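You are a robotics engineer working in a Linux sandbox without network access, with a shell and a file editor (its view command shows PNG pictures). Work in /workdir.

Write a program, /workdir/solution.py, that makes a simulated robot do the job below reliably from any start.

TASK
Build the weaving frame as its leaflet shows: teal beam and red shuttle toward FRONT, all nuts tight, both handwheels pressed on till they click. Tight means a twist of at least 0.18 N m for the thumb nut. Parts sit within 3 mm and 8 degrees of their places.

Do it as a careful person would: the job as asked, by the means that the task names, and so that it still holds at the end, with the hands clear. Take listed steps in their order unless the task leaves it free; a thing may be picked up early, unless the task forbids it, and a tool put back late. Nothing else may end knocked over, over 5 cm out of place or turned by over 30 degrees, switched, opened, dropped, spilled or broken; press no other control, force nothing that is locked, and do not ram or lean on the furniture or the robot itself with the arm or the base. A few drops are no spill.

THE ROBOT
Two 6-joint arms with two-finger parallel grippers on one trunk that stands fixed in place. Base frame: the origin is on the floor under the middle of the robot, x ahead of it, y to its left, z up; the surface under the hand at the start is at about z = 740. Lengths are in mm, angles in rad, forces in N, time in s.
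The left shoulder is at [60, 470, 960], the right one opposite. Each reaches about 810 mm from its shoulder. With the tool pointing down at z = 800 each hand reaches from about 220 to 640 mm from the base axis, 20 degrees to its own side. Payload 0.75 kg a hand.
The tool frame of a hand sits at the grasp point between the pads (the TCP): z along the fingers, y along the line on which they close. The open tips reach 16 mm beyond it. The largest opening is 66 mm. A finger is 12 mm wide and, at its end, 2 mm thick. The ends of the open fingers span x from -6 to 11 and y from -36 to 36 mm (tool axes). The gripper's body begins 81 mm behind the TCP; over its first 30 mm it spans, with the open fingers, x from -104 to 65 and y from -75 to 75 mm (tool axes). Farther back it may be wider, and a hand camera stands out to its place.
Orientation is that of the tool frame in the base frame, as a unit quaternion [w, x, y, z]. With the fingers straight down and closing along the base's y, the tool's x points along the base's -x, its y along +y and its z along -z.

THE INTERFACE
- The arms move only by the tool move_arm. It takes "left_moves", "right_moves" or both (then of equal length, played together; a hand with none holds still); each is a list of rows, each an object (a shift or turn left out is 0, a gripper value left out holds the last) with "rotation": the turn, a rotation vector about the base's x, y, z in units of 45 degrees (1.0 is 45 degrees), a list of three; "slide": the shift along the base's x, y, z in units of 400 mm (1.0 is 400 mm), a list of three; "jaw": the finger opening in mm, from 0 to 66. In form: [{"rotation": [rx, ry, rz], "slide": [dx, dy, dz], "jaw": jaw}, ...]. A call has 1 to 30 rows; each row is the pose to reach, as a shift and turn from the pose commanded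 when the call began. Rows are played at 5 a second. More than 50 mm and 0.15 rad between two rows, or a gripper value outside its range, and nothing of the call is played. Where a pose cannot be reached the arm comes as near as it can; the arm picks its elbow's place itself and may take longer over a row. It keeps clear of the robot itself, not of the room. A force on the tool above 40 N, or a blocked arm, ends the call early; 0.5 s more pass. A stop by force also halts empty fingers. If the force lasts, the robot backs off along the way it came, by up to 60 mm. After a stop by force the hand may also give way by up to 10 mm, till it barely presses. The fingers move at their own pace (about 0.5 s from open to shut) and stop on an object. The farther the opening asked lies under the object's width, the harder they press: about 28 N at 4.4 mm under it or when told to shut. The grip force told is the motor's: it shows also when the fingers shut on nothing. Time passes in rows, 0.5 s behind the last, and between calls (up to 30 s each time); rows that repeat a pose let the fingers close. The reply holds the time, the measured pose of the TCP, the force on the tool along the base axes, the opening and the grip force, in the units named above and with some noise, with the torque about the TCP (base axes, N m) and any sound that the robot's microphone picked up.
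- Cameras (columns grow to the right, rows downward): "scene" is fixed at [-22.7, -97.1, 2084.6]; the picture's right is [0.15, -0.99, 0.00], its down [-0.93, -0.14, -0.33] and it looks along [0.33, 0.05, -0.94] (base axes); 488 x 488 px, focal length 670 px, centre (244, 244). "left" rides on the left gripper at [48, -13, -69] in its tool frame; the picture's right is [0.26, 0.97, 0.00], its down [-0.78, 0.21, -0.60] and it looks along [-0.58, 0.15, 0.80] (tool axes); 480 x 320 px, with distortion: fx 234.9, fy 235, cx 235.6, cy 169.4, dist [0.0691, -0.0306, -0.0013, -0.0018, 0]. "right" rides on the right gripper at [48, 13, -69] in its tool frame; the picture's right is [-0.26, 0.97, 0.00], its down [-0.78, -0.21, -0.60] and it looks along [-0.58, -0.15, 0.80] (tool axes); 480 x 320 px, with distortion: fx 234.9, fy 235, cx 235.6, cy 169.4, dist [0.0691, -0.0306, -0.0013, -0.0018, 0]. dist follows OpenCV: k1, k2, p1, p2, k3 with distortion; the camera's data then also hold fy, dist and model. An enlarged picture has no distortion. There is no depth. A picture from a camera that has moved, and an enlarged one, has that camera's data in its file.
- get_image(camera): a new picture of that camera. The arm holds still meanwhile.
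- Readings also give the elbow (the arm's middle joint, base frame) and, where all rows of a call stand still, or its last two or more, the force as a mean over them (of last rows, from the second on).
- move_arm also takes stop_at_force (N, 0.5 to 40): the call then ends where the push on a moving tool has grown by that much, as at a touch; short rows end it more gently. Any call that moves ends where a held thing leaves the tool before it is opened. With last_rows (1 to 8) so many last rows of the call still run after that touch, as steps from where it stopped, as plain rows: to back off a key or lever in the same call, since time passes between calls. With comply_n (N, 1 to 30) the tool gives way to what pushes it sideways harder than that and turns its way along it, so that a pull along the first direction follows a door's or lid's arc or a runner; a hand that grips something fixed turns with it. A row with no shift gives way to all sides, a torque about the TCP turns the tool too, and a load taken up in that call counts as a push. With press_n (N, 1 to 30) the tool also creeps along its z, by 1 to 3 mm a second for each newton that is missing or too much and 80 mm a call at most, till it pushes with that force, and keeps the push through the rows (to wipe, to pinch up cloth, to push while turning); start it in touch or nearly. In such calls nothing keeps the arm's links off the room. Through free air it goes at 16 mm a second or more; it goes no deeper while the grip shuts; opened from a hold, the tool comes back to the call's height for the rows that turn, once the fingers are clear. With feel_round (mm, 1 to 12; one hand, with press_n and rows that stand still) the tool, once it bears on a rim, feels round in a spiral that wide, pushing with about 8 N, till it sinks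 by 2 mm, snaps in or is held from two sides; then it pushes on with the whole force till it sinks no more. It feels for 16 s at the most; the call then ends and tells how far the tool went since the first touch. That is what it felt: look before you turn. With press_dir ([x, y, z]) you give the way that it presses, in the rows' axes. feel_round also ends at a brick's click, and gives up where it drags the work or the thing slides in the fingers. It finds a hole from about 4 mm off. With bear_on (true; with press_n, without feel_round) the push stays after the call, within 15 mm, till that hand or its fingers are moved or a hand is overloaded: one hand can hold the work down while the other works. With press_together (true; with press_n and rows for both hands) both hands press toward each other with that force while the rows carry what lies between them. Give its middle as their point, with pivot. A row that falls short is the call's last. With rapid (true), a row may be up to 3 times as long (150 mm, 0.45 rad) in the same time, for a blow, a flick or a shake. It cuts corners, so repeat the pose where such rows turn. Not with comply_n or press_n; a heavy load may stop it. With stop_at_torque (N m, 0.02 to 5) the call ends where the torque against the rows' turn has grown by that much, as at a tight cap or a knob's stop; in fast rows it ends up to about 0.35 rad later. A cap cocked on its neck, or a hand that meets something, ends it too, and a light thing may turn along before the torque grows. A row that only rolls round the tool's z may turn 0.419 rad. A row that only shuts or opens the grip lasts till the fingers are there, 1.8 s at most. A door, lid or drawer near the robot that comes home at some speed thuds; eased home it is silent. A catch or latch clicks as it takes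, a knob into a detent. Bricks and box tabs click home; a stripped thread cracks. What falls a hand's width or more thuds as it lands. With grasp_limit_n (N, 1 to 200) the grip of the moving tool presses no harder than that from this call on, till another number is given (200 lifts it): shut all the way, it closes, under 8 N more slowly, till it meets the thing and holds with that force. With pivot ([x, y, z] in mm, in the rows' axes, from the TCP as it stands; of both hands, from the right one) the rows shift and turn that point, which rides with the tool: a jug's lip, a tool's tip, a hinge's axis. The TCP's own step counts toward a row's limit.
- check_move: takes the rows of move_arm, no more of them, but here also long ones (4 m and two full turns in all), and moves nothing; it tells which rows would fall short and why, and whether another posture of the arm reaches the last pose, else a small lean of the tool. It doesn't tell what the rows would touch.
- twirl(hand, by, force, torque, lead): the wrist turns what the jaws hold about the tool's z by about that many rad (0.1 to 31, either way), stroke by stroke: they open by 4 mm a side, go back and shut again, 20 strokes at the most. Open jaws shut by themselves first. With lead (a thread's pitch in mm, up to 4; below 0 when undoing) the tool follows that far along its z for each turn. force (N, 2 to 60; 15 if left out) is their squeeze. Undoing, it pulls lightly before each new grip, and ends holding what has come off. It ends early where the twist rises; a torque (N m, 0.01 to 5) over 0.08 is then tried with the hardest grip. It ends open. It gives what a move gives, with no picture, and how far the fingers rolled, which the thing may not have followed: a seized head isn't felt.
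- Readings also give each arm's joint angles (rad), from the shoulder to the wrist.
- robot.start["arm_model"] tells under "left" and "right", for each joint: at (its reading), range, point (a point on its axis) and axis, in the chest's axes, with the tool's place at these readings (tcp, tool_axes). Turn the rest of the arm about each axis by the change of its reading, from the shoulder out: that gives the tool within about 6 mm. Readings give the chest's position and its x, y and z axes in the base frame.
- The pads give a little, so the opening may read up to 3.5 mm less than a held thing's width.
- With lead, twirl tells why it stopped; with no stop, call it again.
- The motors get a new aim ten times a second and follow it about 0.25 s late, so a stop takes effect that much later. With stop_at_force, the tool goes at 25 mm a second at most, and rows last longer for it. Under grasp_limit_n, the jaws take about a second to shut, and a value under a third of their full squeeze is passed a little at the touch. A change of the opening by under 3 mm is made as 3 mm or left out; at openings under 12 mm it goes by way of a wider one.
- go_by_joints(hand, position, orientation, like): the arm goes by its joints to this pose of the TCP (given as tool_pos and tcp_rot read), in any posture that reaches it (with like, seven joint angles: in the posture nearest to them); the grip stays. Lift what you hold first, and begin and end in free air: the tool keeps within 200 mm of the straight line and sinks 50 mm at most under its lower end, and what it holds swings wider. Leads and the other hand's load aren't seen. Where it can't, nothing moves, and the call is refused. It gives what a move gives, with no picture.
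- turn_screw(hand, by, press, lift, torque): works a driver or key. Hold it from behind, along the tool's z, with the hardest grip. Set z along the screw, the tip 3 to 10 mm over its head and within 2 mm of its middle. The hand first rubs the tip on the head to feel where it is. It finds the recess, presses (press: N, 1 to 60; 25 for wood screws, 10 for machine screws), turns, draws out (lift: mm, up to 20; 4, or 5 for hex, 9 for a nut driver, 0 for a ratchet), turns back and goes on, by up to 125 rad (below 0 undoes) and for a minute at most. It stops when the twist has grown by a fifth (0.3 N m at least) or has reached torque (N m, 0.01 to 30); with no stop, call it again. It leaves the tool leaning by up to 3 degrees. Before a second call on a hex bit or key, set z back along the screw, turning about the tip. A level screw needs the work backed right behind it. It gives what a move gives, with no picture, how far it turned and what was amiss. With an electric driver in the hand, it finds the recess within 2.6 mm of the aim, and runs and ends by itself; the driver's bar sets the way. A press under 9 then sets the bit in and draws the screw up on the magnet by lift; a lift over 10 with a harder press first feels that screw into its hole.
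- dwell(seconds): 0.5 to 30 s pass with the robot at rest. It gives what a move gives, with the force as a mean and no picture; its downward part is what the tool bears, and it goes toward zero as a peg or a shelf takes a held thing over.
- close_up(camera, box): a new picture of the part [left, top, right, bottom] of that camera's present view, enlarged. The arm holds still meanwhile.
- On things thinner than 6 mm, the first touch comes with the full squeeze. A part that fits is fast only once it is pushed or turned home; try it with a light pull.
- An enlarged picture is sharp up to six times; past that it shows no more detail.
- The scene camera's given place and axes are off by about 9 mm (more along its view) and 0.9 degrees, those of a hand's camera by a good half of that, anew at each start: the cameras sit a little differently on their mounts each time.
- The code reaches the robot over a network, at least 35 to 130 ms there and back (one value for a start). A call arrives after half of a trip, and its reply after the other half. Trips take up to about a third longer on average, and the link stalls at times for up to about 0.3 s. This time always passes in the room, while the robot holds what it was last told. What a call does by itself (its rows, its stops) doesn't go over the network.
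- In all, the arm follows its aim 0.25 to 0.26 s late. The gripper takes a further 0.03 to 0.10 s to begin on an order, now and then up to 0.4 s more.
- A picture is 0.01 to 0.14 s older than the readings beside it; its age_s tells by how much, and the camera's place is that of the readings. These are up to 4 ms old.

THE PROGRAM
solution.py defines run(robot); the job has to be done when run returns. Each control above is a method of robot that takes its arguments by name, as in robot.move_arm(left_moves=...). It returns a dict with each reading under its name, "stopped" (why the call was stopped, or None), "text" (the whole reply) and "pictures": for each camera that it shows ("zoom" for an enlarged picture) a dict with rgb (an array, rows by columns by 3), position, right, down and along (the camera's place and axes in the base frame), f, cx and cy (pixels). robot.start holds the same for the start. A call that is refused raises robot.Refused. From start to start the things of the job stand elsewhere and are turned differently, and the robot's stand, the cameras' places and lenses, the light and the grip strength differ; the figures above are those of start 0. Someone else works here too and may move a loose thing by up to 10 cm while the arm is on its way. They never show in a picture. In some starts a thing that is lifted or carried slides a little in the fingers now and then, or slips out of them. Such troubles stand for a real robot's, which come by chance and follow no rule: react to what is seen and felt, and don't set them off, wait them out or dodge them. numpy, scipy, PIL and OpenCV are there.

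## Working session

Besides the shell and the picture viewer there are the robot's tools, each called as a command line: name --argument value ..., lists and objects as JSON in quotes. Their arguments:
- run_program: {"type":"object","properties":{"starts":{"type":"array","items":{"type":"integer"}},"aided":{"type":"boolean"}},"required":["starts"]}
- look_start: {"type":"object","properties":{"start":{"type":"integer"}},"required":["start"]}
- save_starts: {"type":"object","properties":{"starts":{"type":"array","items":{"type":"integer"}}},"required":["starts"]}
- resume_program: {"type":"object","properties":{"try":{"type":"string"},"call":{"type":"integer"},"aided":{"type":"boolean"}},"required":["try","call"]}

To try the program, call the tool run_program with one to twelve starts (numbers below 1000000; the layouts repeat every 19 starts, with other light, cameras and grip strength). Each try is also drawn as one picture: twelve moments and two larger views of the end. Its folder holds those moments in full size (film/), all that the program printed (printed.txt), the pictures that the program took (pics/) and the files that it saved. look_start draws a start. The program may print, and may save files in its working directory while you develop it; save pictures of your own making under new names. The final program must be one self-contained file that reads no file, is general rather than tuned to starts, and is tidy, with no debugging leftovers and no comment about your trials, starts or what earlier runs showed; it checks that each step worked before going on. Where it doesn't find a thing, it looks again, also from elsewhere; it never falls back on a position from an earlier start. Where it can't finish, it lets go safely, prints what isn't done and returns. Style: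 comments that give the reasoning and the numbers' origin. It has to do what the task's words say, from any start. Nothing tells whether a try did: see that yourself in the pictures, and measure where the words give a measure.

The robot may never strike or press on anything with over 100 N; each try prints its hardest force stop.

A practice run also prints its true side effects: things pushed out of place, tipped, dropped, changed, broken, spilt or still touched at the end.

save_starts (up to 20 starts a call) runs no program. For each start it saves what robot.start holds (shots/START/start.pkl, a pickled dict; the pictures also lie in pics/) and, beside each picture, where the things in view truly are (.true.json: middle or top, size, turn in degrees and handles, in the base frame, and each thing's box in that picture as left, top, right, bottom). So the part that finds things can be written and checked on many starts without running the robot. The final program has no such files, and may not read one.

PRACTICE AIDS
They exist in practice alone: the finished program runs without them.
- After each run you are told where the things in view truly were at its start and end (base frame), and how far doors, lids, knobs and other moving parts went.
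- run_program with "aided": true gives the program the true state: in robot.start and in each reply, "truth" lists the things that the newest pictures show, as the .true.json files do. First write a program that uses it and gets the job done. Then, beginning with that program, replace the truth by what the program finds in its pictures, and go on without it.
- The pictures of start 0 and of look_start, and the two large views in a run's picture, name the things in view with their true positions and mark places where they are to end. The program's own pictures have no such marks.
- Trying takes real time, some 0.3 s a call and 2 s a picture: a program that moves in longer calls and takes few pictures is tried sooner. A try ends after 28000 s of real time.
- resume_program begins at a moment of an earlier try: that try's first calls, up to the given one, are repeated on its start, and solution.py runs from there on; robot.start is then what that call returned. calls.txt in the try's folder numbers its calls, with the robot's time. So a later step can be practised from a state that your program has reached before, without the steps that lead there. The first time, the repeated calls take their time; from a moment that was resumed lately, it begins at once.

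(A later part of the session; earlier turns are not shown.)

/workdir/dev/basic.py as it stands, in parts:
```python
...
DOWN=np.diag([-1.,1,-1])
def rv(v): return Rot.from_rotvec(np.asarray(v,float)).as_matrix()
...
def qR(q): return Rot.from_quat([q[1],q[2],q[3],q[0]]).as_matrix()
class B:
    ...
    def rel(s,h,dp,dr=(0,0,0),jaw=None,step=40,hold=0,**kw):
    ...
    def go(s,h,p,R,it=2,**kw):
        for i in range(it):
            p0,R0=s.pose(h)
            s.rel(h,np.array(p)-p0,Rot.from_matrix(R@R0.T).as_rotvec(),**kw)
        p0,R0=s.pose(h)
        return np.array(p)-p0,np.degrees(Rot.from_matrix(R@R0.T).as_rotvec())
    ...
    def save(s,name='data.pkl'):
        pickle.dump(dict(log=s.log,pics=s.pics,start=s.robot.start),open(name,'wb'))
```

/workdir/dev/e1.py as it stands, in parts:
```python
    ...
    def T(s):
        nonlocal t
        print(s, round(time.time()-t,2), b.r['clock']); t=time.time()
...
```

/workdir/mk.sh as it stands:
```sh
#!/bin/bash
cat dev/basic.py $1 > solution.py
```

View /workdir/pics/a.png

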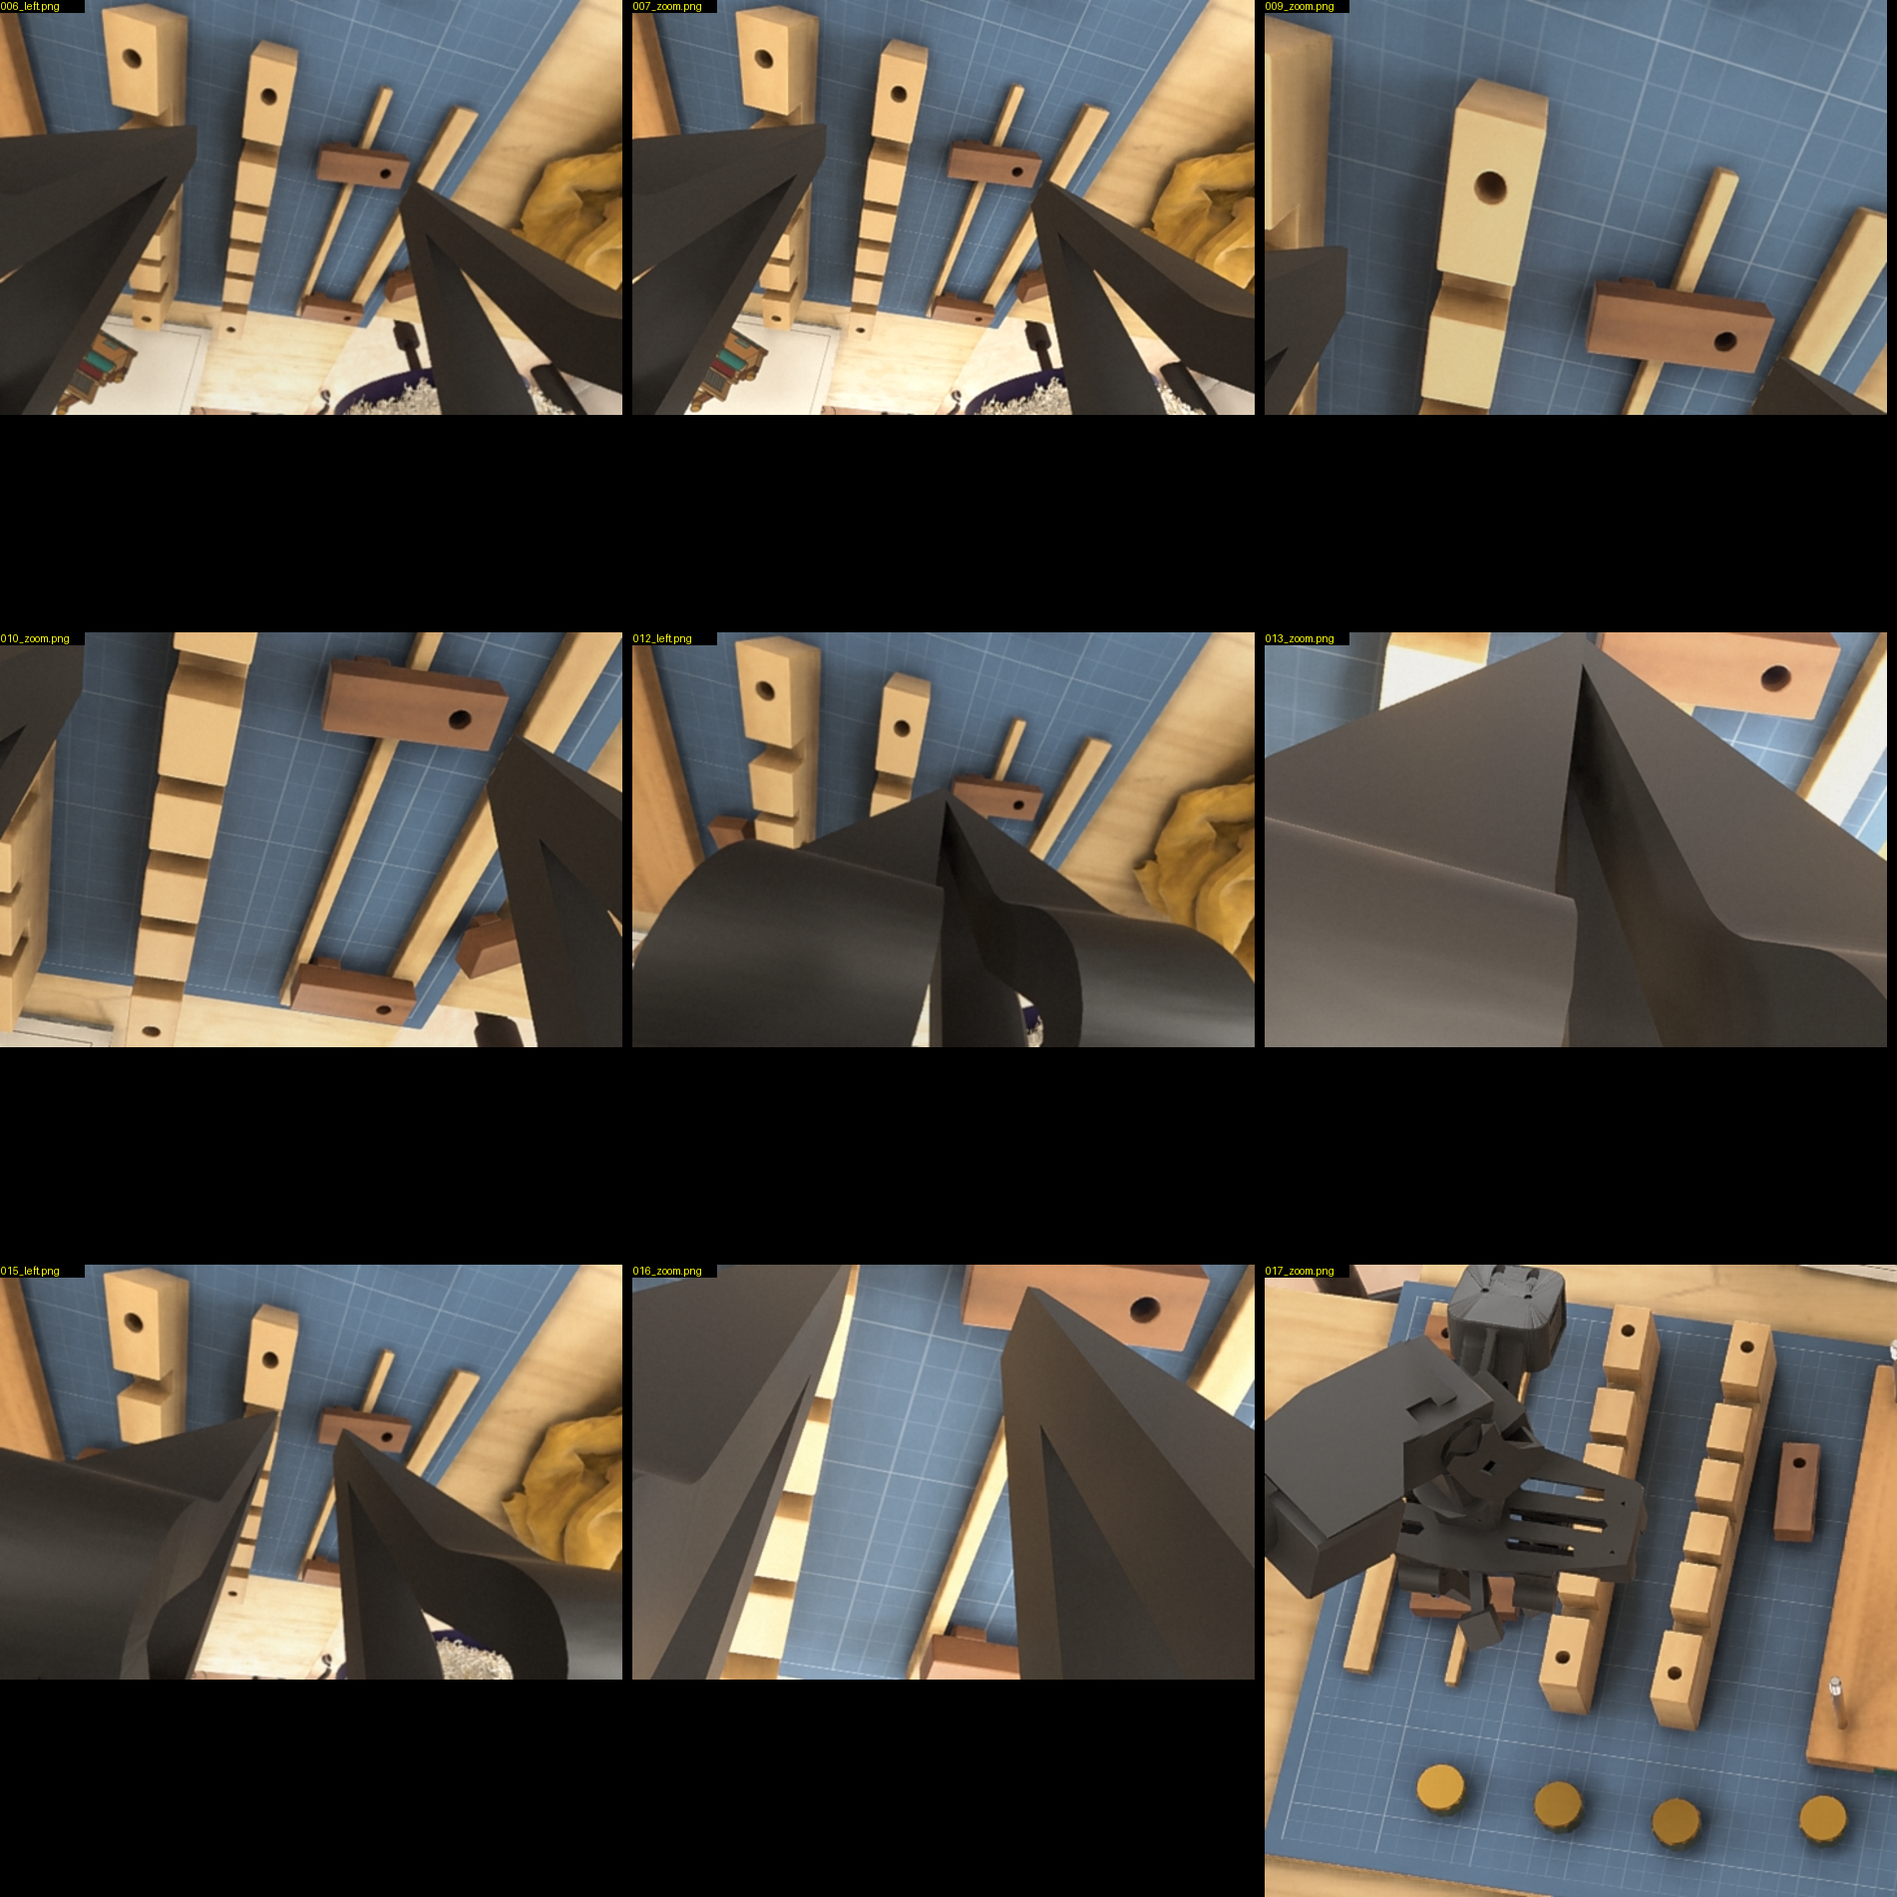

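```bash
cd /workdir; cat >> dev/basic.py <<'EOF'
SG={'left':-1.,'right':1.}
def fk(h,q):
    s=SG[h]; sh=np.array([60.,-470*s,960.])
    R=rv([0,0,s*q[0]])@rv([0,q[1],0]); p=sh+R@[60,0,300.]
    R=R@rv([0,q[2],0]); p=p+R@[0,0,300.]
    R=R@rv([0,0,s*q[3]])@rv([0,q[4],0])@rv([0,0,s*q[5]])
    return p+R@[0,0,199.8],R
def ik(h,p,R):
    s=SG[h]; sh=np.array([60.,-470*s,960.])
    w=p-R[:,2]*199.8-sh
    q0=s*np.arctan2(w[1],w[0]); r=np.hypot(w[0],w[1]); L=np.hypot(r,w[2]); a=np.hypot(60,300); b=300
    bend=np.arccos(np.clip((L*L-a*a-b*b)/(2*a*b),-1,1)); off=np.arctan2(60,300)
    q1=np.arctan2(r,w[2])-np.arctan2(b*np.sin(bend),a+b*np.cos(bend))-off; q2=bend+off
    M=(rv([0,0,s*q0])@rv([0,q1+q2,0])).T@R
    q4=np.arccos(np.clip(M[2,2],-1,1)); q3=s*np.arctan2(M[1,2],M[0,2]); q5=s*np.arctan2(M[2,1],-M[2,0])
    return np.array([q0,q1,q2,q3,q4,q5])
def joints(r,h): return np.delete(np.array(r[h+'_joint angles']),2)
EOF
python3 - <<'EOF'
import sys; sys.path.insert(0,'dev')
from basic import *
np.set_printoptions(precision=4,suppress=True,linewidth=200)
for i in [0,3,5,9,13]:
    d=pickle.load(open(f'shots/{i}/start.pkl','rb'))
    print(i,d['chest position'],d['chest axes'][0],d['arm_model']['left']['point'][1],[ (round(float(d['pictures'][c]['f']),1),d['pictures'][c].get('dist'),d['pictures'][c]['rgb'].shape) for c in ('left','right','scene')])
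    for h in SG:
        q=np.delete(d['arm_model'][h]['at'],2); p,R=fk(h,q)
        c=d['pictures'][h]; Rc=np.array([c['right'],c['down'],c['along']]).T
        print('  ',p-d[h+'_tool_pos'],ik(h,np.array(d[h+'_tool_pos']),qR(d[h+'_tcp_rot']))-q, R.T@(c['position']-p), (R.T@Rc).T.ravel())
EOF
cat > dev/e2.py <<'EOF'
def run(robot):
    b=B(robot); out=[]
    b.go('right',[260,-380,1000],DOWN,it=1)
    h='left'
    for P in ([480,130,880],[330,300,880]):
        b.go(h,P,DOWN,it=1)
        qc=ik(h,np.array(P,float),DOWN)
        steps=[0.004]*5+[-0.004]*8+[0.03,-0.03,0.06,-0.06]
        for st in steps*1:
            q2=qc+st*np.array([1,1,1,2,2,3])*np.array([1,-1,1,1,1,1])
            p0,R0=fk(h,qc); p1,R1=fk(h,q2)
            b.rel(h,p1-p0,Rot.from_matrix(R1@R0.T).as_rotvec()); qc=q2
            q=joints(b.r,h)
            print(st,np.round((qc-q)*1000,1),b.r[h+'_ft_force'],b.r[h+'_wrist_torque'])
        for k in range(3):
            b.r=robot.dwell(seconds=1.0); print('dwell',np.round((qc-joints(b.r,h))*1000,1),b.r[h+'_ft_force'])
    b.save()
EOF
./mk.sh dev/e2.py
```

```text
0 [0.1, 0.1, 960.1] [1.0, -0.0002, 0.0] [60.0, 470.0, 0.0] [(234.9, array([ 0.0691, -0.0306, -0.0013, -0.0018,  0.    ]), (320, 480, 3)), (234.9, array([ 0.0691, -0.0306, -0.0013, -0.0018,  0.    ]), (320, 480, 3)), (670.4, None, (488, 488, 3))]
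   [ 0.1956 -0.2161 -0.1379] [ 0.0002 -0.0014  0.0017 -0.0005 -0.0007  0.0014] [ 47.589  -13.0569 -69.4402] [ 0.2568  0.9664 -0.0003 -0.7748  0.2056 -0.5978 -0.5778  0.1538  0.8016]
   [ 0.3314  0.4026 -0.113 ] [ 0.     -0.0019  0.0024 -0.0004 -0.0007  0.0009] [ 48.6424  12.8698 -69.6061] [-0.2569  0.9664 -0.0012 -0.7747 -0.2067 -0.5976 -0.5778 -0.1526  0.8018]
3 [-0.2, 0.1, 960.0] [1.0, 0.0, 0.0] [60.0, 470.0, 0.0] [(234.9, array([ 0.0691, -0.0306, -0.0013, -0.0018,  0.    ]), (320, 480, 3)), (234.9, array([ 0.0691, -0.0306, -0.0013, -0.0018,  0.    ]), (320, 480, 3)), (452.5, None, (488, 488, 3))]
   [ 0.1628 -0.2768 -0.1392] [-0.0002 -0.0019  0.0022 -0.0001 -0.0015 -0.0002] [ 47.3814 -12.9871 -69.2472] [ 0.2596  0.9657  0.0009 -0.7741  0.2086 -0.5976 -0.5772  0.1544  0.8017]
   [-0.0016  0.172  -0.043 ] [ 0.0009 -0.0002  0.0001 -0.0023  0.0006  0.0016] [ 48.6496  12.9905 -69.4233] [-0.2543  0.967   0.     -0.7752 -0.2039 -0.5978 -0.5782 -0.1521  0.8017]
5 [0.0, -0.2, 960.0] [1.0, -0.0002, 0.0] [60.0, 470.0, 0.0] [(234.9, array([ 0.0691, -0.0306, -0.0013, -0.0018,  0.    ]), (320, 480, 3)), (234.9, array([ 0.0691, -0.0306, -0.0013, -0.0018,  0.    ]), (320, 480, 3)), (655.2, None, (488, 488, 3))]
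   [ 0.2724 -0.4654  0.0057] [ 0.0004 -0.0013  0.0018 -0.0012  0.0003  0.0013] [ 48.4139 -12.0099 -69.3112] [ 0.2574  0.9663  0.0007 -0.7757  0.2071 -0.5961 -0.5761  0.153   0.8029]
   [ 0.2536  0.4723 -0.1796] [-0.0002 -0.0012  0.0011 -0.0005  0.0009  0.0001] [ 48.236   11.78   -69.5212] [-0.2558  0.9668  0.0009 -0.7759 -0.2048 -0.5967 -0.5767 -0.1533  0.8025]
9 [-0.0, -0.1, 960.0] [1.0, 0.0, 0.0] [60.0, 470.0, 0.0] [(234.9, array([ 0.0691, -0.0306, -0.0013, -0.0018,  0.    ]), (320, 480, 3)), (234.9, array([ 0.0691, -0.0306, -0.0013, -0.0018,  0.    ]), (320, 480, 3)), (670.4, None, (488, 488, 3))]
   [ 0.2016 -0.2451 -0.1568] [ 0.0003 -0.0019  0.0022 -0.0007 -0.0014  0.0016] [ 48.0589 -13.0573 -69.6458] [ 0.2562  0.9666 -0.0007 -0.7759  0.2052 -0.5965 -0.5765  0.1534  0.8025]
   [ 0.4825  0.2265 -0.2945] [ 0.0009 -0.0015  0.0015 -0.0008  0.0005  0.0035] [ 47.5719  12.8428 -69.4707] [-0.2574  0.9662 -0.0005 -0.7757 -0.2069 -0.5963 -0.5762 -0.1531  0.8028]
13 [0.0, 0.2, 959.9] [1.0, -0.0002, 0.0] [60.0, 470.0, 0.0] [(234.9, array([ 0.0691, -0.0306, -0.0013, -0.0018,  0.    ]), (320, 480, 3)), (234.9, array([ 0.0691, -0.0306, -0.0013, -0.0018,  0.    ]), (320, 480, 3)), (670.4, None, (488, 488, 3))]
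   [ 0.0532 -0.2659 -0.3204] [ 0.     -0.0001 -0.0009 -0.0007  0.002  -0.0009] [ 47.6532 -13.0693 -69.3176] [ 0.2581  0.9661  0.     -0.7747  0.2069 -0.5975 -0.5773  0.1542  0.8019]
   [ 0.4995  0.1701 -0.0759] [-0.0006 -0.0018  0.002   0.0016 -0.0003 -0.0005] [ 48.594   13.0714 -69.4749] [-0.2555  0.9668 -0.0004 -0.7754 -0.2051 -0.5973 -0.5775 -0.1524  0.802 ]
```

run_program --starts '[0]'

```text
start 0: the program ran to its end; ended at 44 s after 43 calls; force stops 0; side effects: none; picture: runs/004_start0/film.png
truly, at the start (base frame, mm): frame base middle [515.0, -30.0, 790.0], turned -90.0 degrees; frame side middle [520.0, 125.0, 771.0], turned -91.0 degrees; frame side middle [520.0, 187.0, 771.0], turned -89.0 degrees; teal cloth beam middle [507.0, -282.0, 771.0], turned 0.0 degrees; cream warp beam middle [573.0, -282.0, 771.0], turned 0.0 degrees; bearing cap middle [462.0, 250.0, 760.0], turned 6.0 degrees; bearing cap middle [563.0, 339.0, 754.0], turned 9.0 degrees; bearing cap middle [549.0, 87.0, 756.0], turned -85.0 degrees; bearing cap middle [611.0, 277.0, 760.0], turned 0.0 degrees; heddle middle [628.0, -275.0, 796.0], turned -90.0 degrees; shed stick middle [452.0, -275.0, 773.0], turned -90.0 degrees; red stick shuttle middle [405.0, -275.0, 773.0], turned -90.0 degrees; handwheel middle [346.0, -180.0, 772.0], turned -161.0 degrees; handwheel middle [346.0, -250.0, 772.0], turned -161.0 degrees; thumb nut middle [355.0, 240.0, 757.0], turned -90.0 degrees; thumb nut middle [355.0, 178.0, 757.0], turned -90.0 degrees
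truly, at the end (base frame, mm): frame base middle [515.0, -30.0, 790.0], turned -90.0 degrees; frame side middle [520.0, 125.0, 771.0], turned -91.0 degrees; frame side middle [520.0, 187.0, 771.0], turned -89.0 degrees; teal cloth beam middle [507.0, -282.0, 771.0], turned 0.0 degrees; cream warp beam middle [573.0, -282.0, 771.0], turned 0.0 degrees; bearing cap middle [462.0, 250.0, 760.0], turned 6.0 degrees; bearing cap middle [563.0, 339.0, 754.0], turned 9.0 degrees; bearing cap middle [549.0, 87.0, 756.0], turned -85.0 degrees; bearing cap middle [611.0, 277.0, 760.0], turned 0.0 degrees; heddle middle [628.0, -275.0, 796.0], turned -90.0 degrees; shed stick middle [452.0, -275.0, 773.0], turned -90.0 degrees; red stick shuttle middle [405.0, -275.0, 773.0], turned -90.0 degrees; handwheel middle [346.0, -180.0, 772.0], turned -161.0 degrees; handwheel middle [346.0, -250.0, 772.0], turned -161.0 degrees; thumb nut middle [355.0, 240.0, 757.0], turned -90.0 degrees; thumb nut middle [355.0, 178.0, 757.0], turned -90.0 degrees
-5.5] [-2.1, 0.2, -0.2] [0.05, 0.06, 0.1]
-0.004 [ -1.5   1.4 -14.3  -9.    3.4   1.5] [-4.3, 2.7, 0.4] [-0.03, 0.06, 0.05]
-0.004 [-3.5  2.4 -8.3 -5.  -2.6 -3.5] [-5.7, 4.0, -0.2] [0.0, 0.02, 0.01]
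-0.004 [ -0.5   2.4  -6.3 -10.   -3.6   0.5] [-4.0, 3.4, 0.3] [-0.02, 0.06, 0.07]
-0.004 [ -2.5   6.4 -10.3  -9.    5.4  -4.5] [-2.2, 0.5, 0.2] [0.02, 0.07, 0.07]
-0.004 [ -1.5  10.4 -14.3 -12.    4.4   0.5] [-2.5, 2.2, 0.6] [0.01, 0.07, 0.05]
0.03 [  0.5 -17.6   1.7  -1.    5.4   6.5] [5.1, -4.4, -0.3] [0.04, -0.05, -0.04]
-0.03 [  0.5  14.4 -28.3 -10.    6.4  -1.5] [0.1, 0.1, -0.1] [-0.03, 0.08, 0.08]
0.06 [ -4.5 -12.6  -0.3   2.    2.4   0.5] [4.7, -4.3, -0.1] [-0.04, -0.05, -0.07]
-0.06 [  0.5   5.4 -14.3 -10.   -0.6  -4.5] [-5.4, 3.3, 0.0] [0.01, 0.01, 0.06]
dwell [  0.5   3.4 -13.3  -7.    2.4  -4.5] [-4.9, 4.0, -0.4]
dwell [  0.5   3.4 -11.3  -7.    2.4  -3.5] [-4.3, 4.6, -0.1]
dwell [  0.5   3.4 -11.3  -7.    2.4  -3.5] [-3.6, 2.7, -0.9]
0.004 [ -6.1   7.1  15.4  -4.  -15.   14.9] [2.7, -1.5, -1.3] [-0.02, -0.05, -0.03]
0.004 [-2.1  7.1 16.4 -3.  -9.  14.9] [2.5, -1.4, -0.2] [-0.02, -0.05, -0.06]
0.004 [  1.9   5.1  18.4  -4.  -13.   14.9] [2.4, -1.2, -0.9] [-0.03, -0.03, -0.02]
0.004 [  3.9   6.1  17.4   1.  -12.   16.9] [3.1, -1.7, -0.3] [0.01, 0.01, -0.05]
0.004 [  2.9   5.1  15.4   2.  -11.    7.9] [3.3, -1.9, -1.2] [-0.01, -0.05, 0.01]
-0.004 [  1.9  11.1  11.4  -3.  -17.    9.9] [1.4, -1.0, 0.3] [0.01, 0.05, 0.03]
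-0.004 [ -2.1  15.1   7.4  -6.  -15.    2.9] [-0.1, -1.1, -0.1] [0.0, 0.06, 0.03]
-0.004 [  0.9  19.1   3.4 -10.  -12.    9.9] [-0.2, 0.4, 0.4] [-0.01, 0.02, 0.04]
-0.004 [  0.9  23.1  -0.6  -6.  -15.   11.9] [-2.0, 0.7, 0.2] [0.04, 0.05, 0.06]
-0.004 [ -0.1  25.1  -4.6 -10.  -11.    9.9] [-2.1, 1.2, 0.2] [0.02, 0.04, 0.0]
-0.004 [ -4.1  22.1  -6.6  -8.  -10.    6.9] [-2.6, 0.9, 0.1] [-0.02, 0.06, 0.07]
-0.004 [  1.9  23.1  -5.6 -11.  -11.    8.9] [-2.5, 2.1, -1.7] [0.02, 0.08, 0.02]
-0.004 [ -0.1  23.1  -7.6 -10.   -7.   14.9] [-2.3, 1.8, 0.2] [0.0, 0.08, 0.06]
0.03 [ 5.9  0.1 13.4  1.  -5.  16.9] [2.0, -2.5, -0.6] [-0.01, -0.08, -0.08]
-0.03 [ -0.1  20.1  -3.6 -15.  -16.    8.9] [-3.3, 1.1, 0.7] [0.0, 0.07, 0.08]
0.06 [ 2.9  2.1 17.4  5.  -9.   7.9] [2.9, -1.6, -1.0] [0.0, -0.05, -0.05]
-0.06 [ -5.1  25.1  -9.6  -8.  -12.   -1.1] [-3.9, 2.1, -0.5] [0.01, 0.07, 0.09]
dwell [ -5.1  25.1  -7.6  -5.  -11.   -1.1] [-2.5, 1.4, 0.6]
dwell [-5.1 23.1 -7.6 -5.  -9.   0.9] [-2.1, 1.8, -0.8]
dwell [-5.1 23.1 -5.6 -5.  -9.   0.9] [-2.9, 0.7, 0.2]
```

```bash
cd /workdir; d=$(ls -d runs/* | tail -1); cat $d/printed.txt
```

```text
0.004 [ 0.5  1.4 -4.3  3.   3.4  4.5] [2.2, -0.9, 1.4] [0.07, -0.01, 0.02]
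0.004 [ 4.5 -2.6 -0.3  0.   4.4  9.5] [2.4, -2.1, 1.4] [-0.02, -0.03, -0.05]
0.004 [ 4.5 -6.6  0.7 -4.   7.4 11.5] [3.3, -2.0, 0.7] [-0.01, -0.05, -0.06]
0.004 [  3.5 -10.6  -4.3   1.    6.4   9.5] [3.5, -2.8, -1.0] [0.02, -0.05, -0.04]
0.004 [  4.5 -14.6  -2.3  -2.    5.4  10.5] [1.3, -0.5, -0.2] [0.02, -0.06, -0.08]
-0.004 [  0.5 -10.6  -6.3  -3.    1.4  -1.5] [1.9, -1.2, -0.9] [0.0, 0.04, -0.04]
-0.004 [ -3.5  -6.6 -10.3  -9.    7.4  -6.5] [1.2, -3.3, 0.2] [0.01, 0.05, 0.05]
-0.004 [ -2.5  -2.6 -14.3 -10.    6.4  -5.5] [-2.1, 0.2, -0.2] [0.05, 0.06, 0.1]
-0.004 [ -1.5   1.4 -14.3  -9.    3.4   1.5] [-4.3, 2.7, 0.4] [-0.03, 0.06, 0.05]
-0.004 [-3.5  2.4 -8.3 -5.  -2.6 -3.5] [-5.7, 4.0, -0.2] [0.0, 0.02, 0.01]
-0.004 [ -0.5   2.4  -6.3 -10.   -3.6   0.5] [-4.0, 3.4, 0.3] [-0.02, 0.06, 0.07]
-0.004 [ -2.5   6.4 -10.3  -9.    5.4  -4.5] [-2.2, 0.5, 0.2] [0.02, 0.07, 0.07]
-0.004 [ -1.5  10.4 -14.3 -12.    4.4   0.5] [-2.5, 2.2, 0.6] [0.01, 0.07, 0.05]
0.03 [  0.5 -17.6   1.7  -1.    5.4   6.5] [5.1, -4.4, -0.3] [0.04, -0.05, -0.04]
-0.03 [  0.5  14.4 -28.3 -10.    6.4  -1.5] [0.1, 0.1, -0.1] [-0.03, 0.08, 0.08]
0.06 [ -4.5 -12.6  -0.3   2.    2.4   0.5] [4.7, -4.3, -0.1] [-0.04, -0.05, -0.07]
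-0.06 [  0.5   5.4 -14.3 -10.   -0.6  -4.5] [-5.4, 3.3, 0.0] [0.01, 0.01, 0.06]
dwell [  0.5   3.4 -13.3  -7.    2.4  -4.5] [-4.9, 4.0, -0.4]
dwell [  0.5   3.4 -11.3  -7.    2.4  -3.5] [-4.3, 4.6, -0.1]
dwell [  0.5   3.4 -11.3  -7.    2.4  -3.5] [-3.6, 2.7, -0.9]
0.004 [ -6.1   7.1  15.4  -4.  -15.   14.9] [2.7, -1.5, -1.3] [-0.02, -0.05, -0.03]
0.004 [-2.1  7.1 16.4 -3.  -9.  14.9] [2.5, -1.4, -0.2] [-0.02, -0.05, -0.06]
0.004 [  1.9   5.1  18.4  -4.  -13.   14.9] [2.4, -1.2, -0.9] [-0.03, -0.03, -0.02]
0.004 [  3.9   6.1  17.4   1.  -12.   16.9] [3.1, -1.7, -0.3] [0.01, 0.01, -0.05]
0.004 [  2.9   5.1  15.4   2.  -11.    7.9] [3.3, -1.9, -1.2] [-0.01, -0.05, 0.01]
-0.004 [  1.9  11.1  11.4  -3.  -17.    9.9] [1.4, -1.0, 0.3] [0.01, 0.05, 0.03]
-0.004 [ -2.1  15.1   7.4  -6.  -15.    2.9] [-0.1, -1.1, -0.1] [0.0, 0.06, 0.03]
-0.004 [  0.9  19.1   3.4 -10.  -12.    9.9] [-0.2, 0.4, 0.4] [-0.01, 0.02, 0.04]
-0.004 [  0.9  23.1  -0.6  -6.  -15.   11.9] [-2.0, 0.7, 0.2] [0.04, 0.05, 0.06]
-0.004 [ -0.1  25.1  -4.6 -10.  -11.    9.9] [-2.1, 1.2, 0.2] [0.02, 0.04, 0.0]
-0.004 [ -4.1  22.1  -6.6  -8.  -10.    6.9] [-2.6, 0.9, 0.1] [-0.02, 0.06, 0.07]
-0.004 [  1.9  23.1  -5.6 -11.  -11.    8.9] [-2.5, 2.1, -1.7] [0.02, 0.08, 0.02]
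-0.004 [ -0.1  23.1  -7.6 -10.   -7.   14.9] [-2.3, 1.8, 0.2] [0.0, 0.08, 0.06]
0.03 [ 5.9  0.1 13.4  1.  -5.  16.9] [2.0, -2.5, -0.6] [-0.01, -0.08, -0.08]
-0.03 [ -0.1  20.1  -3.6 -15.  -16.    8.9] [-3.3, 1.1, 0.7] [0.0, 0.07, 0.08]
0.06 [ 2.9  2.1 17.4  5.  -9.   7.9] [2.9, -1.6, -1.0] [0.0, -0.05, -0.05]
-0.06 [ -5.1  25.1  -9.6  -8.  -12.   -1.1] [-3.9, 2.1, -0.5] [0.01, 0.07, 0.09]
dwell [ -5.1  25.1  -7.6  -5.  -11.   -1.1] [-2.5, 1.4, 0.6]
dwell [-5.1 23.1 -7.6 -5.  -9.   0.9] [-2.1, 1.8, -0.8]
dwell [-5.1 23.1 -5.6 -5.  -9.   0.9] [-2.9, 0.7, 0.2]
```

```bash
cd /workdir; python3 - <<'EOF'
import sys; sys.path.insert(0,'dev')
from basic import *
np.set_printoptions(precision=1,suppress=True,linewidth=200)
d=pickle.load(open('runs/004_start0/data.pkl','rb'))
h='left'
L=[l for l in d['log'] if l[0]==h]
prev=None
for _,dp,dr,r in L:
    p=np.array(r[h+'_tool_pos']); R=qR(r[h+'_tcp_rot']); q=ik(h,p,R)
    e=np.array(r[h+'_elbow'])-[60,470,960]
    qe=np.array([-np.arctan2(e[1],e[0]),np.arctan2(np.hypot(e[0],e[1]),e[2])-np.arctan2(60,300)])
    if prev is not None:
        print(dp,p-prev[0],'dq',(q-prev[1])*1000,'dqe',(qe-prev[2])*1000,'q-joint',(q-joints(r,h))*1000, r['clock'])
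    prev=(p,q,qe)
EOF
```

```text
[-4.2 -1.4  1. ] [-0.5 -0.4  0.4] dq [ 0.2  1.7 -4.5  2.6  5.9  1.7] dqe [0.7 2.6] q-joint [-0.5 -2.   2.   0.2 -1.2  2.5] 4.0
[-4.2 -1.4  1. ] [-2.4 -0.9 -0.1] dq [ 0.1  0.3 -0.1 10.9  6.5  3.9] dqe [0. 0.] q-joint [-0.4 -1.7  1.9  0.1 -1.7 -0.6] 4.9
[-4.2 -1.4  1. ] [-4.2 -1.8 -1.3] dq [ 3.6  0.2  4.3 10.8  4.8 11.4] dqe [3.  1.5] q-joint [-0.8 -1.5  3.1 -1.  -1.9  0.8] 5.7
[-4.2 -1.3  1.1] [-5.5 -0.2 -2.5] dq [ 5.2 -0.4  9.7  4.6  7.8 14.2] dqe [ 5.7 -3.1] q-joint [-0.6 -1.9  3.9  0.6 -3.1  1. ] 6.5
[-4.2 -1.3  1.1] [-4.1 -1.6  0.2] dq [ 3.7 -0.2  0.3  9.7 10.3 12. ] dqe [ 2.4 -0.8] q-joint [ 0.1 -2.1  2.2 -0.8 -1.8  2. ] 7.3
[ 4.2  1.3 -1.1] [1.2 0.7 0.2] dq [-0.4 -0.9  0.8 -5.6 -3.  -1.3] dqe [0. 0.] q-joint [-0.3 -3.   2.9  0.6 -0.8  0.7] 8.2
[ 4.2  1.3 -1.1] [ 2.6 -1.6 -0.2] dq [  0.5   2.   -3.3  -3.5 -11.6  -7. ] dqe [0. 0.] q-joint [ 0.2 -1.1 -0.4 -0.8  1.6  0.6] 9.0
[ 4.2  1.4 -1. ] [3.7 2.4 0. ] dq [ -4.9  -2.1   3.6  -8.2 -10.4 -11.4] dqe [-5.2 -0.3] q-joint [ 0.3 -3.2  3.2 -2.  -1.7  2.3] 9.8
[ 4.2  1.4 -1. ] [4.3 2.1 0.7] dq [ -5.7   1.3  -5.   -6.8  -3.7 -18.2] dqe [-6.   0.7] q-joint [-0.4 -1.9  2.2  0.2 -0.5  3. ] 10.6
[ 4.2  1.4 -1. ] [4.1 0.9 1.3] dq [ -1.2   1.5  -7.4 -13.6  -3.9  -8.3] dqe [-2.9  4.3] q-joint [ 0.4 -3.3  4.7 -1.4 -2.4  1.7] 11.4
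[ 4.1  1.4 -1. ] [ 5.   2.  -0.4] dq [ -8.    4.1  -6.2  -2.   -6.6 -15.6] dqe [-5.4  2.8] q-joint [-0.6 -3.2  4.5 -0.4 -1.9  2.1] 12.5
[ 4.1  1.5 -1. ] [ 4.2 -0.8  0.1] dq [ -0.3   0.6  -1.3  -9.5 -17.5  -8.2] dqe [0. 0.] q-joint [ 1.2 -2.6  3.2 -0.9 -2.4  0.9] 13.3
[ 4.1  1.5 -0.9] [3.7 2.4 0. ] dq [ -6.    0.6  -0.9  -4.8  -6.1 -16.9] dqe [-6.1 -0.4] q-joint [ 0.2 -2.1  2.3 -0.7 -1.5  1. ] 14.1
[-31.2 -10.6   7.5] [-27.8  -9.8  -2.9] dq [29.2 -0.7 12.  48.3 61.  83.4] dqe [26.1  0.6] q-joint [ 1.4 -0.7  0.3 -1.3  0.5  0.4] 14.9
[31.2 10.6 -7.5] [25.8 13.  -0.1] dq [-30.5  -3.4   5.7 -51.1 -64.9 -80. ] dqe [-29.1  -3.9] q-joint [ 0.8 -2.2  6.  -1.5 -3.4  2.4] 15.7
[-62.7 -19.8  16.3] [-58.7 -22.9  11.3] dq [ 64.6 -32.9  28.  108.  125.1 176. ] dqe [ 64.7 -33.2] q-joint [ 0.4 -2.1  2.  -1.4 -2.3  0.4] 16.8
[ 62.7  19.8 -16.3] [ 60.4  21.7 -11.1] dq [ -64.8   41.6  -44.6 -108.  -117.2 -174.4] dqe [-64.2  41.2] q-joint [ 0.6 -2.6  3.5 -1.4 -2.5  1. ] 17.8
[-159.8  165.     4.2] [-157.8  159.2   10.6] dq [ -95.6 -698.3 1086.9   19.7 -381.8  -91.5] dqe [ -95.5 -697.5] q-joint [ 1.  -2.8  0.4 -0.7  1.7  1.5] 24.4
[-3.7 -0.7  0.3] [-3.1  1.1  0.1] dq [-1.  -4.6  5.5  6.5  7.5  1.3] dqe [-3.8 -4.9] q-joint [ 0.  -2.4  0.9 -1.2  0.2  0.9] 25.2
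[-3.7 -0.7  0.3] [-2.2 -0.2 -0.1] dq [ 0.1 -3.2  4.6  8.   1.4 11.5] dqe [ 7.6 -1.6] q-joint [ 0.1 -1.6  2.5 -0.2 -0.4  0.4] 26.0
[-3.7 -0.7  0.3] [-3.2  0.5  0.2] dq [-0.1 -3.2  3.4  7.9  9.7 13.6] dqe [-10.3  -3. ] q-joint [ 0.1 -2.8  3.9 -1.2 -2.7  2. ] 26.9
[-3.7 -0.6  0.4] [-3.2  0.4  0.1] dq [ 1.9 -3.1  3.8  4.6  8.7  7.4] dqe [15.5 -5.3] q-joint [ 0.  -0.9  2.7  0.4 -1.  -0.6] 27.7
[-3.7 -0.6  0.4] [-3.7 -1.   0.3] dq [ 6.  -4.2  4.4  5.8  6.1 22.9] dqe [ 4.  -2.4] q-joint [ 1.  -2.1  1.2 -0.9 -2.   1.3] 28.6
[ 3.7  0.6 -0.4] [1.2 1.3 0.4] dq [ -4.   -1.8   0.6  -3.   -1.9 -12.4] dqe [-9.4 -2.2] q-joint [ 0.  -2.   1.8 -0.8 -1.8  2.9] 29.4
[ 3.7  0.6 -0.4] [ 2.  -0.2  0.2] dq [-0.4 -0.7 -0.2 -4.7 -8.5 -7.8] dqe [0. 0.] q-joint [-0.3 -2.7  1.6 -0.5 -0.3  0.1] 30.2
[ 3.7  0.7 -0.3] [ 3.5  1.1 -0.2] dq [ -7.5   1.1  -0.8  -2.6 -10.6 -20.2] dqe [0. 0.] q-joint [-0.8 -1.5  0.8  0.8  0.1 -1.1] 31.0
[ 3.7  0.7 -0.3] [ 2.3  1.6 -0.2] dq [ -1.6   0.6  -0.1 -12.7  -5.6 -10.4] dqe [-14.5  -1.6] q-joint [ 1.6 -1.   0.8  0.2 -0.5  2.5] 31.9
[ 3.7  0.7 -0.3] [ 3.3  0.5 -0.5] dq [ -5.    1.2   0.5  -3.5 -13.9 -11.1] dqe [7.8 4.5] q-joint [-0.4 -1.7  1.3  0.7 -2.5  1.4] 32.7
[ 3.7  0.7 -0.3] [ 2.1  0.7 -1.8] dq [  0.8   7.2  -1.9 -12.1  -6.1  -8.2] dqe [-14.5   5. ] q-joint [ 0.4 -1.5  1.3 -1.5  0.4  2.2] 33.5
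[ 3.7  0.7 -0.3] [4.7 1.5 0.3] dq [ -9.7   3.1  -5.1  -4.   -7.6 -15.4] dqe [-10.5   3.3] q-joint [ 0.7 -1.4  1.2 -0.5 -0.2  0.9] 34.3
[ 3.7  0.7 -0.3] [ 3.5  0.4 -0.5] dq [ -3.2   3.1  -1.8  -7.2 -11.8 -18.9] dqe [8.2 4.9] q-joint [-0.5 -2.2  1.4  1.3  0.  -0. ] 35.1
[-28.   -5.1   2.4] [-20.5  -5.8   0.2] dq [25.5 -8.2  9.8 47.  56.1 90.6] dqe [20.4 -8.7] q-joint [ 1.  -3.4  2.3 -0.7 -1.9  2.6] 36.0
[28.   5.1 -2.4] [19.3  5.4 -0.5] dq [-24.5  11.9 -13.6 -43.  -46.3 -84. ] dqe [-30.6  11.4] q-joint [ 0.5 -1.5  1.6  0.3  0.8  0.6] 36.9
[-56.1  -9.5   5.7] [-46.7 -10.9   5.3] dq [ 55.8 -42.3  37.4 101.9 112.1 179.1] dqe [ 70.  -42.2] q-joint [-0.6 -1.8  0.   2.2 -0.1 -1.3] 37.9
[56.1  9.5 -5.7] [45.9 10.5 -5.1] dq [ -49.8   37.3  -31.5 -109.4 -118.7 -166.6] dqe [-56.   37.7] q-joint [ 1.6 -1.6  1.5 -0.2 -1.8  3.1] 39.0
```

```bash
cd /workdir; cat > dev/e3.py <<'EOF'
def run(robot):
    np.set_printoptions(precision=1,suppress=True,linewidth=200)
    b=B(robot); out=[]
    b.go('right',[260,-380,1000],DOWN,it=1)
    h='left'
    b.go(h,[480,130,880],DOWN,it=1)
    def rows(pts,**kw):
        b.r=robot.move_arm(left_moves=[dict(slide=list(np.array(p)/400)) for p in pts],**kw)
        print(len(pts),np.array(b.r[h+'_tool_pos']),joints(b.r,h)*1000,b.r[h+'_ft_force'],b.r['clock'])
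    print('still')
    for k in range(5): rows([[0,0,0]])
    print('up/down')
    for k in range(6): rows([[0,0,20],[0,0,20],[0,0,10],[0,0,0]])
    print('up/down slow')
    for k in range(6): rows([[0,0,20],[0,0,20],[0,0,10],[0,0,6],[0,0,3],[0,0,1],[0,0,0],[0,0,0],[0,0,0]])
    print('sideways')
    for k in range(6): rows([[10,10,0],[10,10,0],[5,5,0],[2,2,0],[0,0,0],[0,0,0]])
    print('creep tangential')
    for k in range(14): rows([[0.31,0.39,0]])
    print('creep tangential')
    for k in range(8): rows([[-0.62,-0.78,0]]*3)
    b.save()
EOF
./mk.sh dev/e3.py
```

```text
(no output)
```

run_program --starts '[0]'

```text
start 0: the program ran to its end; ended at 63 s after 47 calls; force stops 0; side effects: none; picture: runs/005_start0/film.png
truly, at the start (base frame, mm): frame base middle [515.0, -30.0, 790.0], turned -90.0 degrees; frame side middle [520.0, 125.0, 771.0], turned -91.0 degrees; frame side middle [520.0, 187.0, 771.0], turned -89.0 degrees; teal cloth beam middle [507.0, -282.0, 771.0], turned 0.0 degrees; cream warp beam middle [573.0, -282.0, 771.0], turned 0.0 degrees; bearing cap middle [462.0, 250.0, 760.0], turned 6.0 degrees; bearing cap middle [563.0, 339.0, 754.0], turned 9.0 degrees; bearing cap middle [549.0, 87.0, 756.0], turned -85.0 degrees; bearing cap middle [611.0, 277.0, 760.0], turned 0.0 degrees; heddle middle [628.0, -275.0, 796.0], turned -90.0 degrees; shed stick middle [452.0, -275.0, 773.0], turned -90.0 degrees; red stick shuttle middle [405.0, -275.0, 773.0], turned -90.0 degrees; handwheel middle [346.0, -180.0, 772.0], turned -161.0 degrees; handwheel middle [346.0, -250.0, 772.0], turned -161.0 degrees; thumb nut middle [355.0, 240.0, 757.0], turned -90.0 degrees; thumb nut middle [355.0, 178.0,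 757.0], turned -90.0 degrees
truly, at the end (base frame, mm): frame base middle [515.0, -30.0, 790.0], turned -90.0 degrees; frame side middle [520.0, 125.0, 771.0], turned -91.0 degrees; frame side middle [520.0, 187.0, 771.0], turned -89.0 degrees; teal cloth beam middle [507.0, -282.0, 771.0], turned 0.0 degrees; cream warp beam middle [573.0, -282.0, 771.0], turned 0.0 degrees; bearing cap middle [462.0, 250.0, 760.0], turned 6.0 degrees; bearing cap middle [563.0, 339.0, 754.0], turned 9.0 degrees; bearing cap middle [549.0, 87.0, 756.0], turned -85.0 degrees; bearing cap middle [611.0, 277.0, 760.0], turned 0.0 degrees; heddle middle [628.0, -275.0, 796.0], turned -90.0 degrees; shed stick middle [452.0, -275.0, 773.0], turned -90.0 degrees; red stick shuttle middle [405.0, -275.0, 773.0], turned -90.0 degrees; handwheel middle [346.0, -180.0, 772.0], turned -161.0 degrees; handwheel middle [346.0, -250.0, 772.0], turned -161.0 degrees; thumb nut middle [355.0, 240.0, 757.0], turned -90.0 degrees; thumb nut middle [355.0, 178.0, 757.0], turned -90.0 degrees
9 881.7] [ 679.  737. 1038.    3. 1361.  682.] [2.0, -0.1, 0.8] 28.0
9 [480.6 129.5 882. ] [ 679.  737. 1037.    3. 1360.  682.] [1.0, -0.8, 1.7] 30.4
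sideways
6 [481.1 131.1 879.6] [ 677.  740. 1038.    3. 1360.  677.] [1.9, -2.2, 0.3] 32.2
6 [481.4 131.1 879.7] [ 675.  742. 1035.    3. 1363.  675.] [3.4, -2.0, 1.5] 34.0
6 [481.7 131.6 878.4] [ 675.  744. 1037.    3. 1360.  675.] [1.8, -2.4, 0.5] 35.8
6 [480.4 133.5 875.1] [ 674.  744. 1049.    3. 1354.  674.] [3.3, -2.9, 0.8] 37.9
6 [480.8 132.6 876.2] [ 674.  744. 1045.    3. 1356.  674.] [4.9, -3.1, 0.7] 39.8
6 [480.2 132.6 876.3] [ 675.  744. 1045.    3. 1358.  675.] [3.0, -2.3, 0.7] 41.6
creep tangential
1 [480.1 132.6 876.2] [ 675.  744. 1045.    3. 1358.  675.] [2.1, -0.7, -0.1] 42.4
1 [480.  132.6 876.2] [ 675.  742. 1045.    3. 1358.  675.] [1.7, -1.6, -0.6] 43.2
1 [480.  132.6 876.2] [ 675.  742. 1045.    3. 1358.  675.] [2.5, -2.0, -0.4] 44.1
1 [479.9 132.6 876.2] [ 675.  742. 1045.    3. 1358.  675.] [1.8, -1.5, -0.7] 44.9
1 [479.9 132.6 876.2] [ 675.  742. 1047.    3. 1358.  675.] [1.6, -1.7, 0.0] 45.7
1 [479.8 132.7 876.2] [ 675.  742. 1047.    3. 1358.  675.] [0.4, -0.3, -0.2] 46.5
1 [479.8 132.7 876.2] [ 675.  742. 1047.    3. 1358.  675.] [2.7, -2.6, 0.6] 47.4
1 [479.8 132.7 876.2] [ 675.  742. 1047.    3. 1358.  675.] [0.5, -1.1, -0.6] 48.2
1 [479.8 132.8 876.2] [ 675.  742. 1047.    3. 1358.  675.] [0.6, 0.0, -0.2] 49.0
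1 [479.9 132.8 876.2] [ 675.  742. 1047.    3. 1358.  675.] [0.2, -1.2, -0.2] 49.8
1 [479.9 132.8 876.2] [ 675.  742. 1047.    3. 1358.  675.] [2.7, -2.1, 1.2] 50.6
1 [480.3 132.6 876.1] [ 675.  742. 1047.    3. 1354.  675.] [2.8, -4.0, 0.0] 51.5
1 [480.7 133.1 875.9] [ 674.  742. 1049.    3. 1353.  675.] [3.1, -2.9, 0.5] 52.3
1 [480.6 133.3 875.8] [ 674.  742. 1049.    3. 1353.  675.] [3.0, -2.7, 0.1] 53.2
creep tangential
3 [480.6 133.4 875.8] [ 674.  742. 1051.    3. 1353.  675.] [3.3, -3.6, 1.2] 54.4
3 [480.5 133.5 875.7] [ 674.  742. 1051.    3. 1353.  675.] [3.6, -2.9, 0.0] 55.7
3 [480.5 133.6 875.7] [ 674.  742. 1051.    3. 1353.  675.] [1.7, -1.3, 0.7] 56.9
3 [479.8 134.2 875.6] [ 674.  742. 1051.    3. 1356.  675.] [-0.9, 0.8, 0.0] 58.1
3 [479.8 134.1 875.7] [ 674.  742. 1051.    3. 1356.  675.] [0.2, -0.4, -1.0] 59.3
3 [479.5 133.3 875.7] [ 675.  742. 1051.    3. 1356.  675.] [-1.0, 0.5, -0.7] 60.5
3 [479.5 133.2 875.8] [ 675.  742. 1051.    3. 1356.  675.] [-0.9, 0.8, -0.3] 61.8
3 [478.  131.3 875.9] [ 679.  742. 1051.    3. 1356.  679.] [-0.7, 0.2, 0.2] 63.0
```

```bash
cd /workdir; d=$(ls -d runs/* | tail -1); head -28 $d/printed.txt
```

```text
still
1 [477.4 129.7 881. ] [ 684.  735. 1042.    2. 1365.  688.] [-5.5, 3.8, 0.3] 4.0
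1 [477.5 129.6 881.1] [ 684.  737. 1042.    2. 1365.  688.] [-4.8, 3.6, 0.7] 4.9
1 [477.6 129.5 881.1] [ 684.  737. 1042.    3. 1365.  688.] [-4.0, 3.3, -0.3] 5.7
1 [477.7 129.5 881.2] [ 684.  737. 1042.    3. 1365.  688.] [-3.9, 3.8, -1.1] 6.5
1 [477.8 129.5 881.2] [ 682.  737. 1040.    3. 1365.  688.] [-3.7, 3.7, -0.7] 7.3
up/down
4 [480.1 127.5 884.5] [ 682.  737. 1028.    3. 1367.  686.] [0.6, -0.3, 1.8] 8.8
4 [479.3 128.3 882.9] [ 682.  737. 1033.    3. 1365.  686.] [1.3, -1.4, 1.1] 10.2
4 [478.4 129.1 881.3] [ 682.  737. 1040.    3. 1363.  684.] [1.5, -2.8, 1.1] 11.6
4 [480.9 129.4 883.1] [ 679.  737. 1033.    3. 1363.  682.] [1.4, -1.3, 1.4] 13.0
4 [481.  129.3 883.3] [ 679.  737. 1031.    3. 1365.  682.] [2.1, -1.3, 1.5] 14.4
4 [479.6 130.4 881.1] [ 679.  737. 1040.    3. 1363.  682.] [2.4, -2.6, 0.4] 15.8
up/down slow
9 [480.4 129.8 882.3] [ 679.  737. 1035.    3. 1363.  682.] [1.3, -0.9, 1.0] 18.2
9 [480.6 129.7 882.7] [ 679.  737. 1035.    3. 1363.  682.] [1.3, -1.0, 1.5] 20.7
9 [480.  130.  881.4] [ 679.  737. 1038.    3. 1361.  682.] [2.7, -0.9, 1.5] 23.1
9 [479.3 130.5 880.5] [ 679.  737. 1042.    3. 1363.  682.] [1.3, -0.9, 0.8] 25.5
9 [480.1 129.9 881.7] [ 679.  737. 1038.    3. 1361.  682.] [2.0, -0.1, 0.8] 28.0
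9 [480.6 129.5 882. ] [ 679.  737. 1037.    3. 1360.  682.] [1.0, -0.8, 1.7] 30.4
sideways
6 [481.1 131.1 879.6] [ 677.  740. 1038.    3. 1360.  677.] [1.9, -2.2, 0.3] 32.2
6 [481.4 131.1 879.7] [ 675.  742. 1035.    3. 1363.  675.] [3.4, -2.0, 1.5] 34.0
6 [481.7 131.6 878.4] [ 675.  744. 1037.    3. 1360.  675.] [1.8, -2.4, 0.5] 35.8
6 [480.4 133.5 875.1] [ 674.  744. 1049.    3. 1354.  674.] [3.3, -2.9, 0.8] 37.9
6 [480.8 132.6 876.2] [ 674.  744. 1045.    3. 1356.  674.] [4.9, -3.1, 0.7] 39.8
6 [480.2 132.6 876.3] [ 675.  744. 1045.    3. 1358.  675.] [3.0, -2.3, 0.7] 41.6
creep tangential
```

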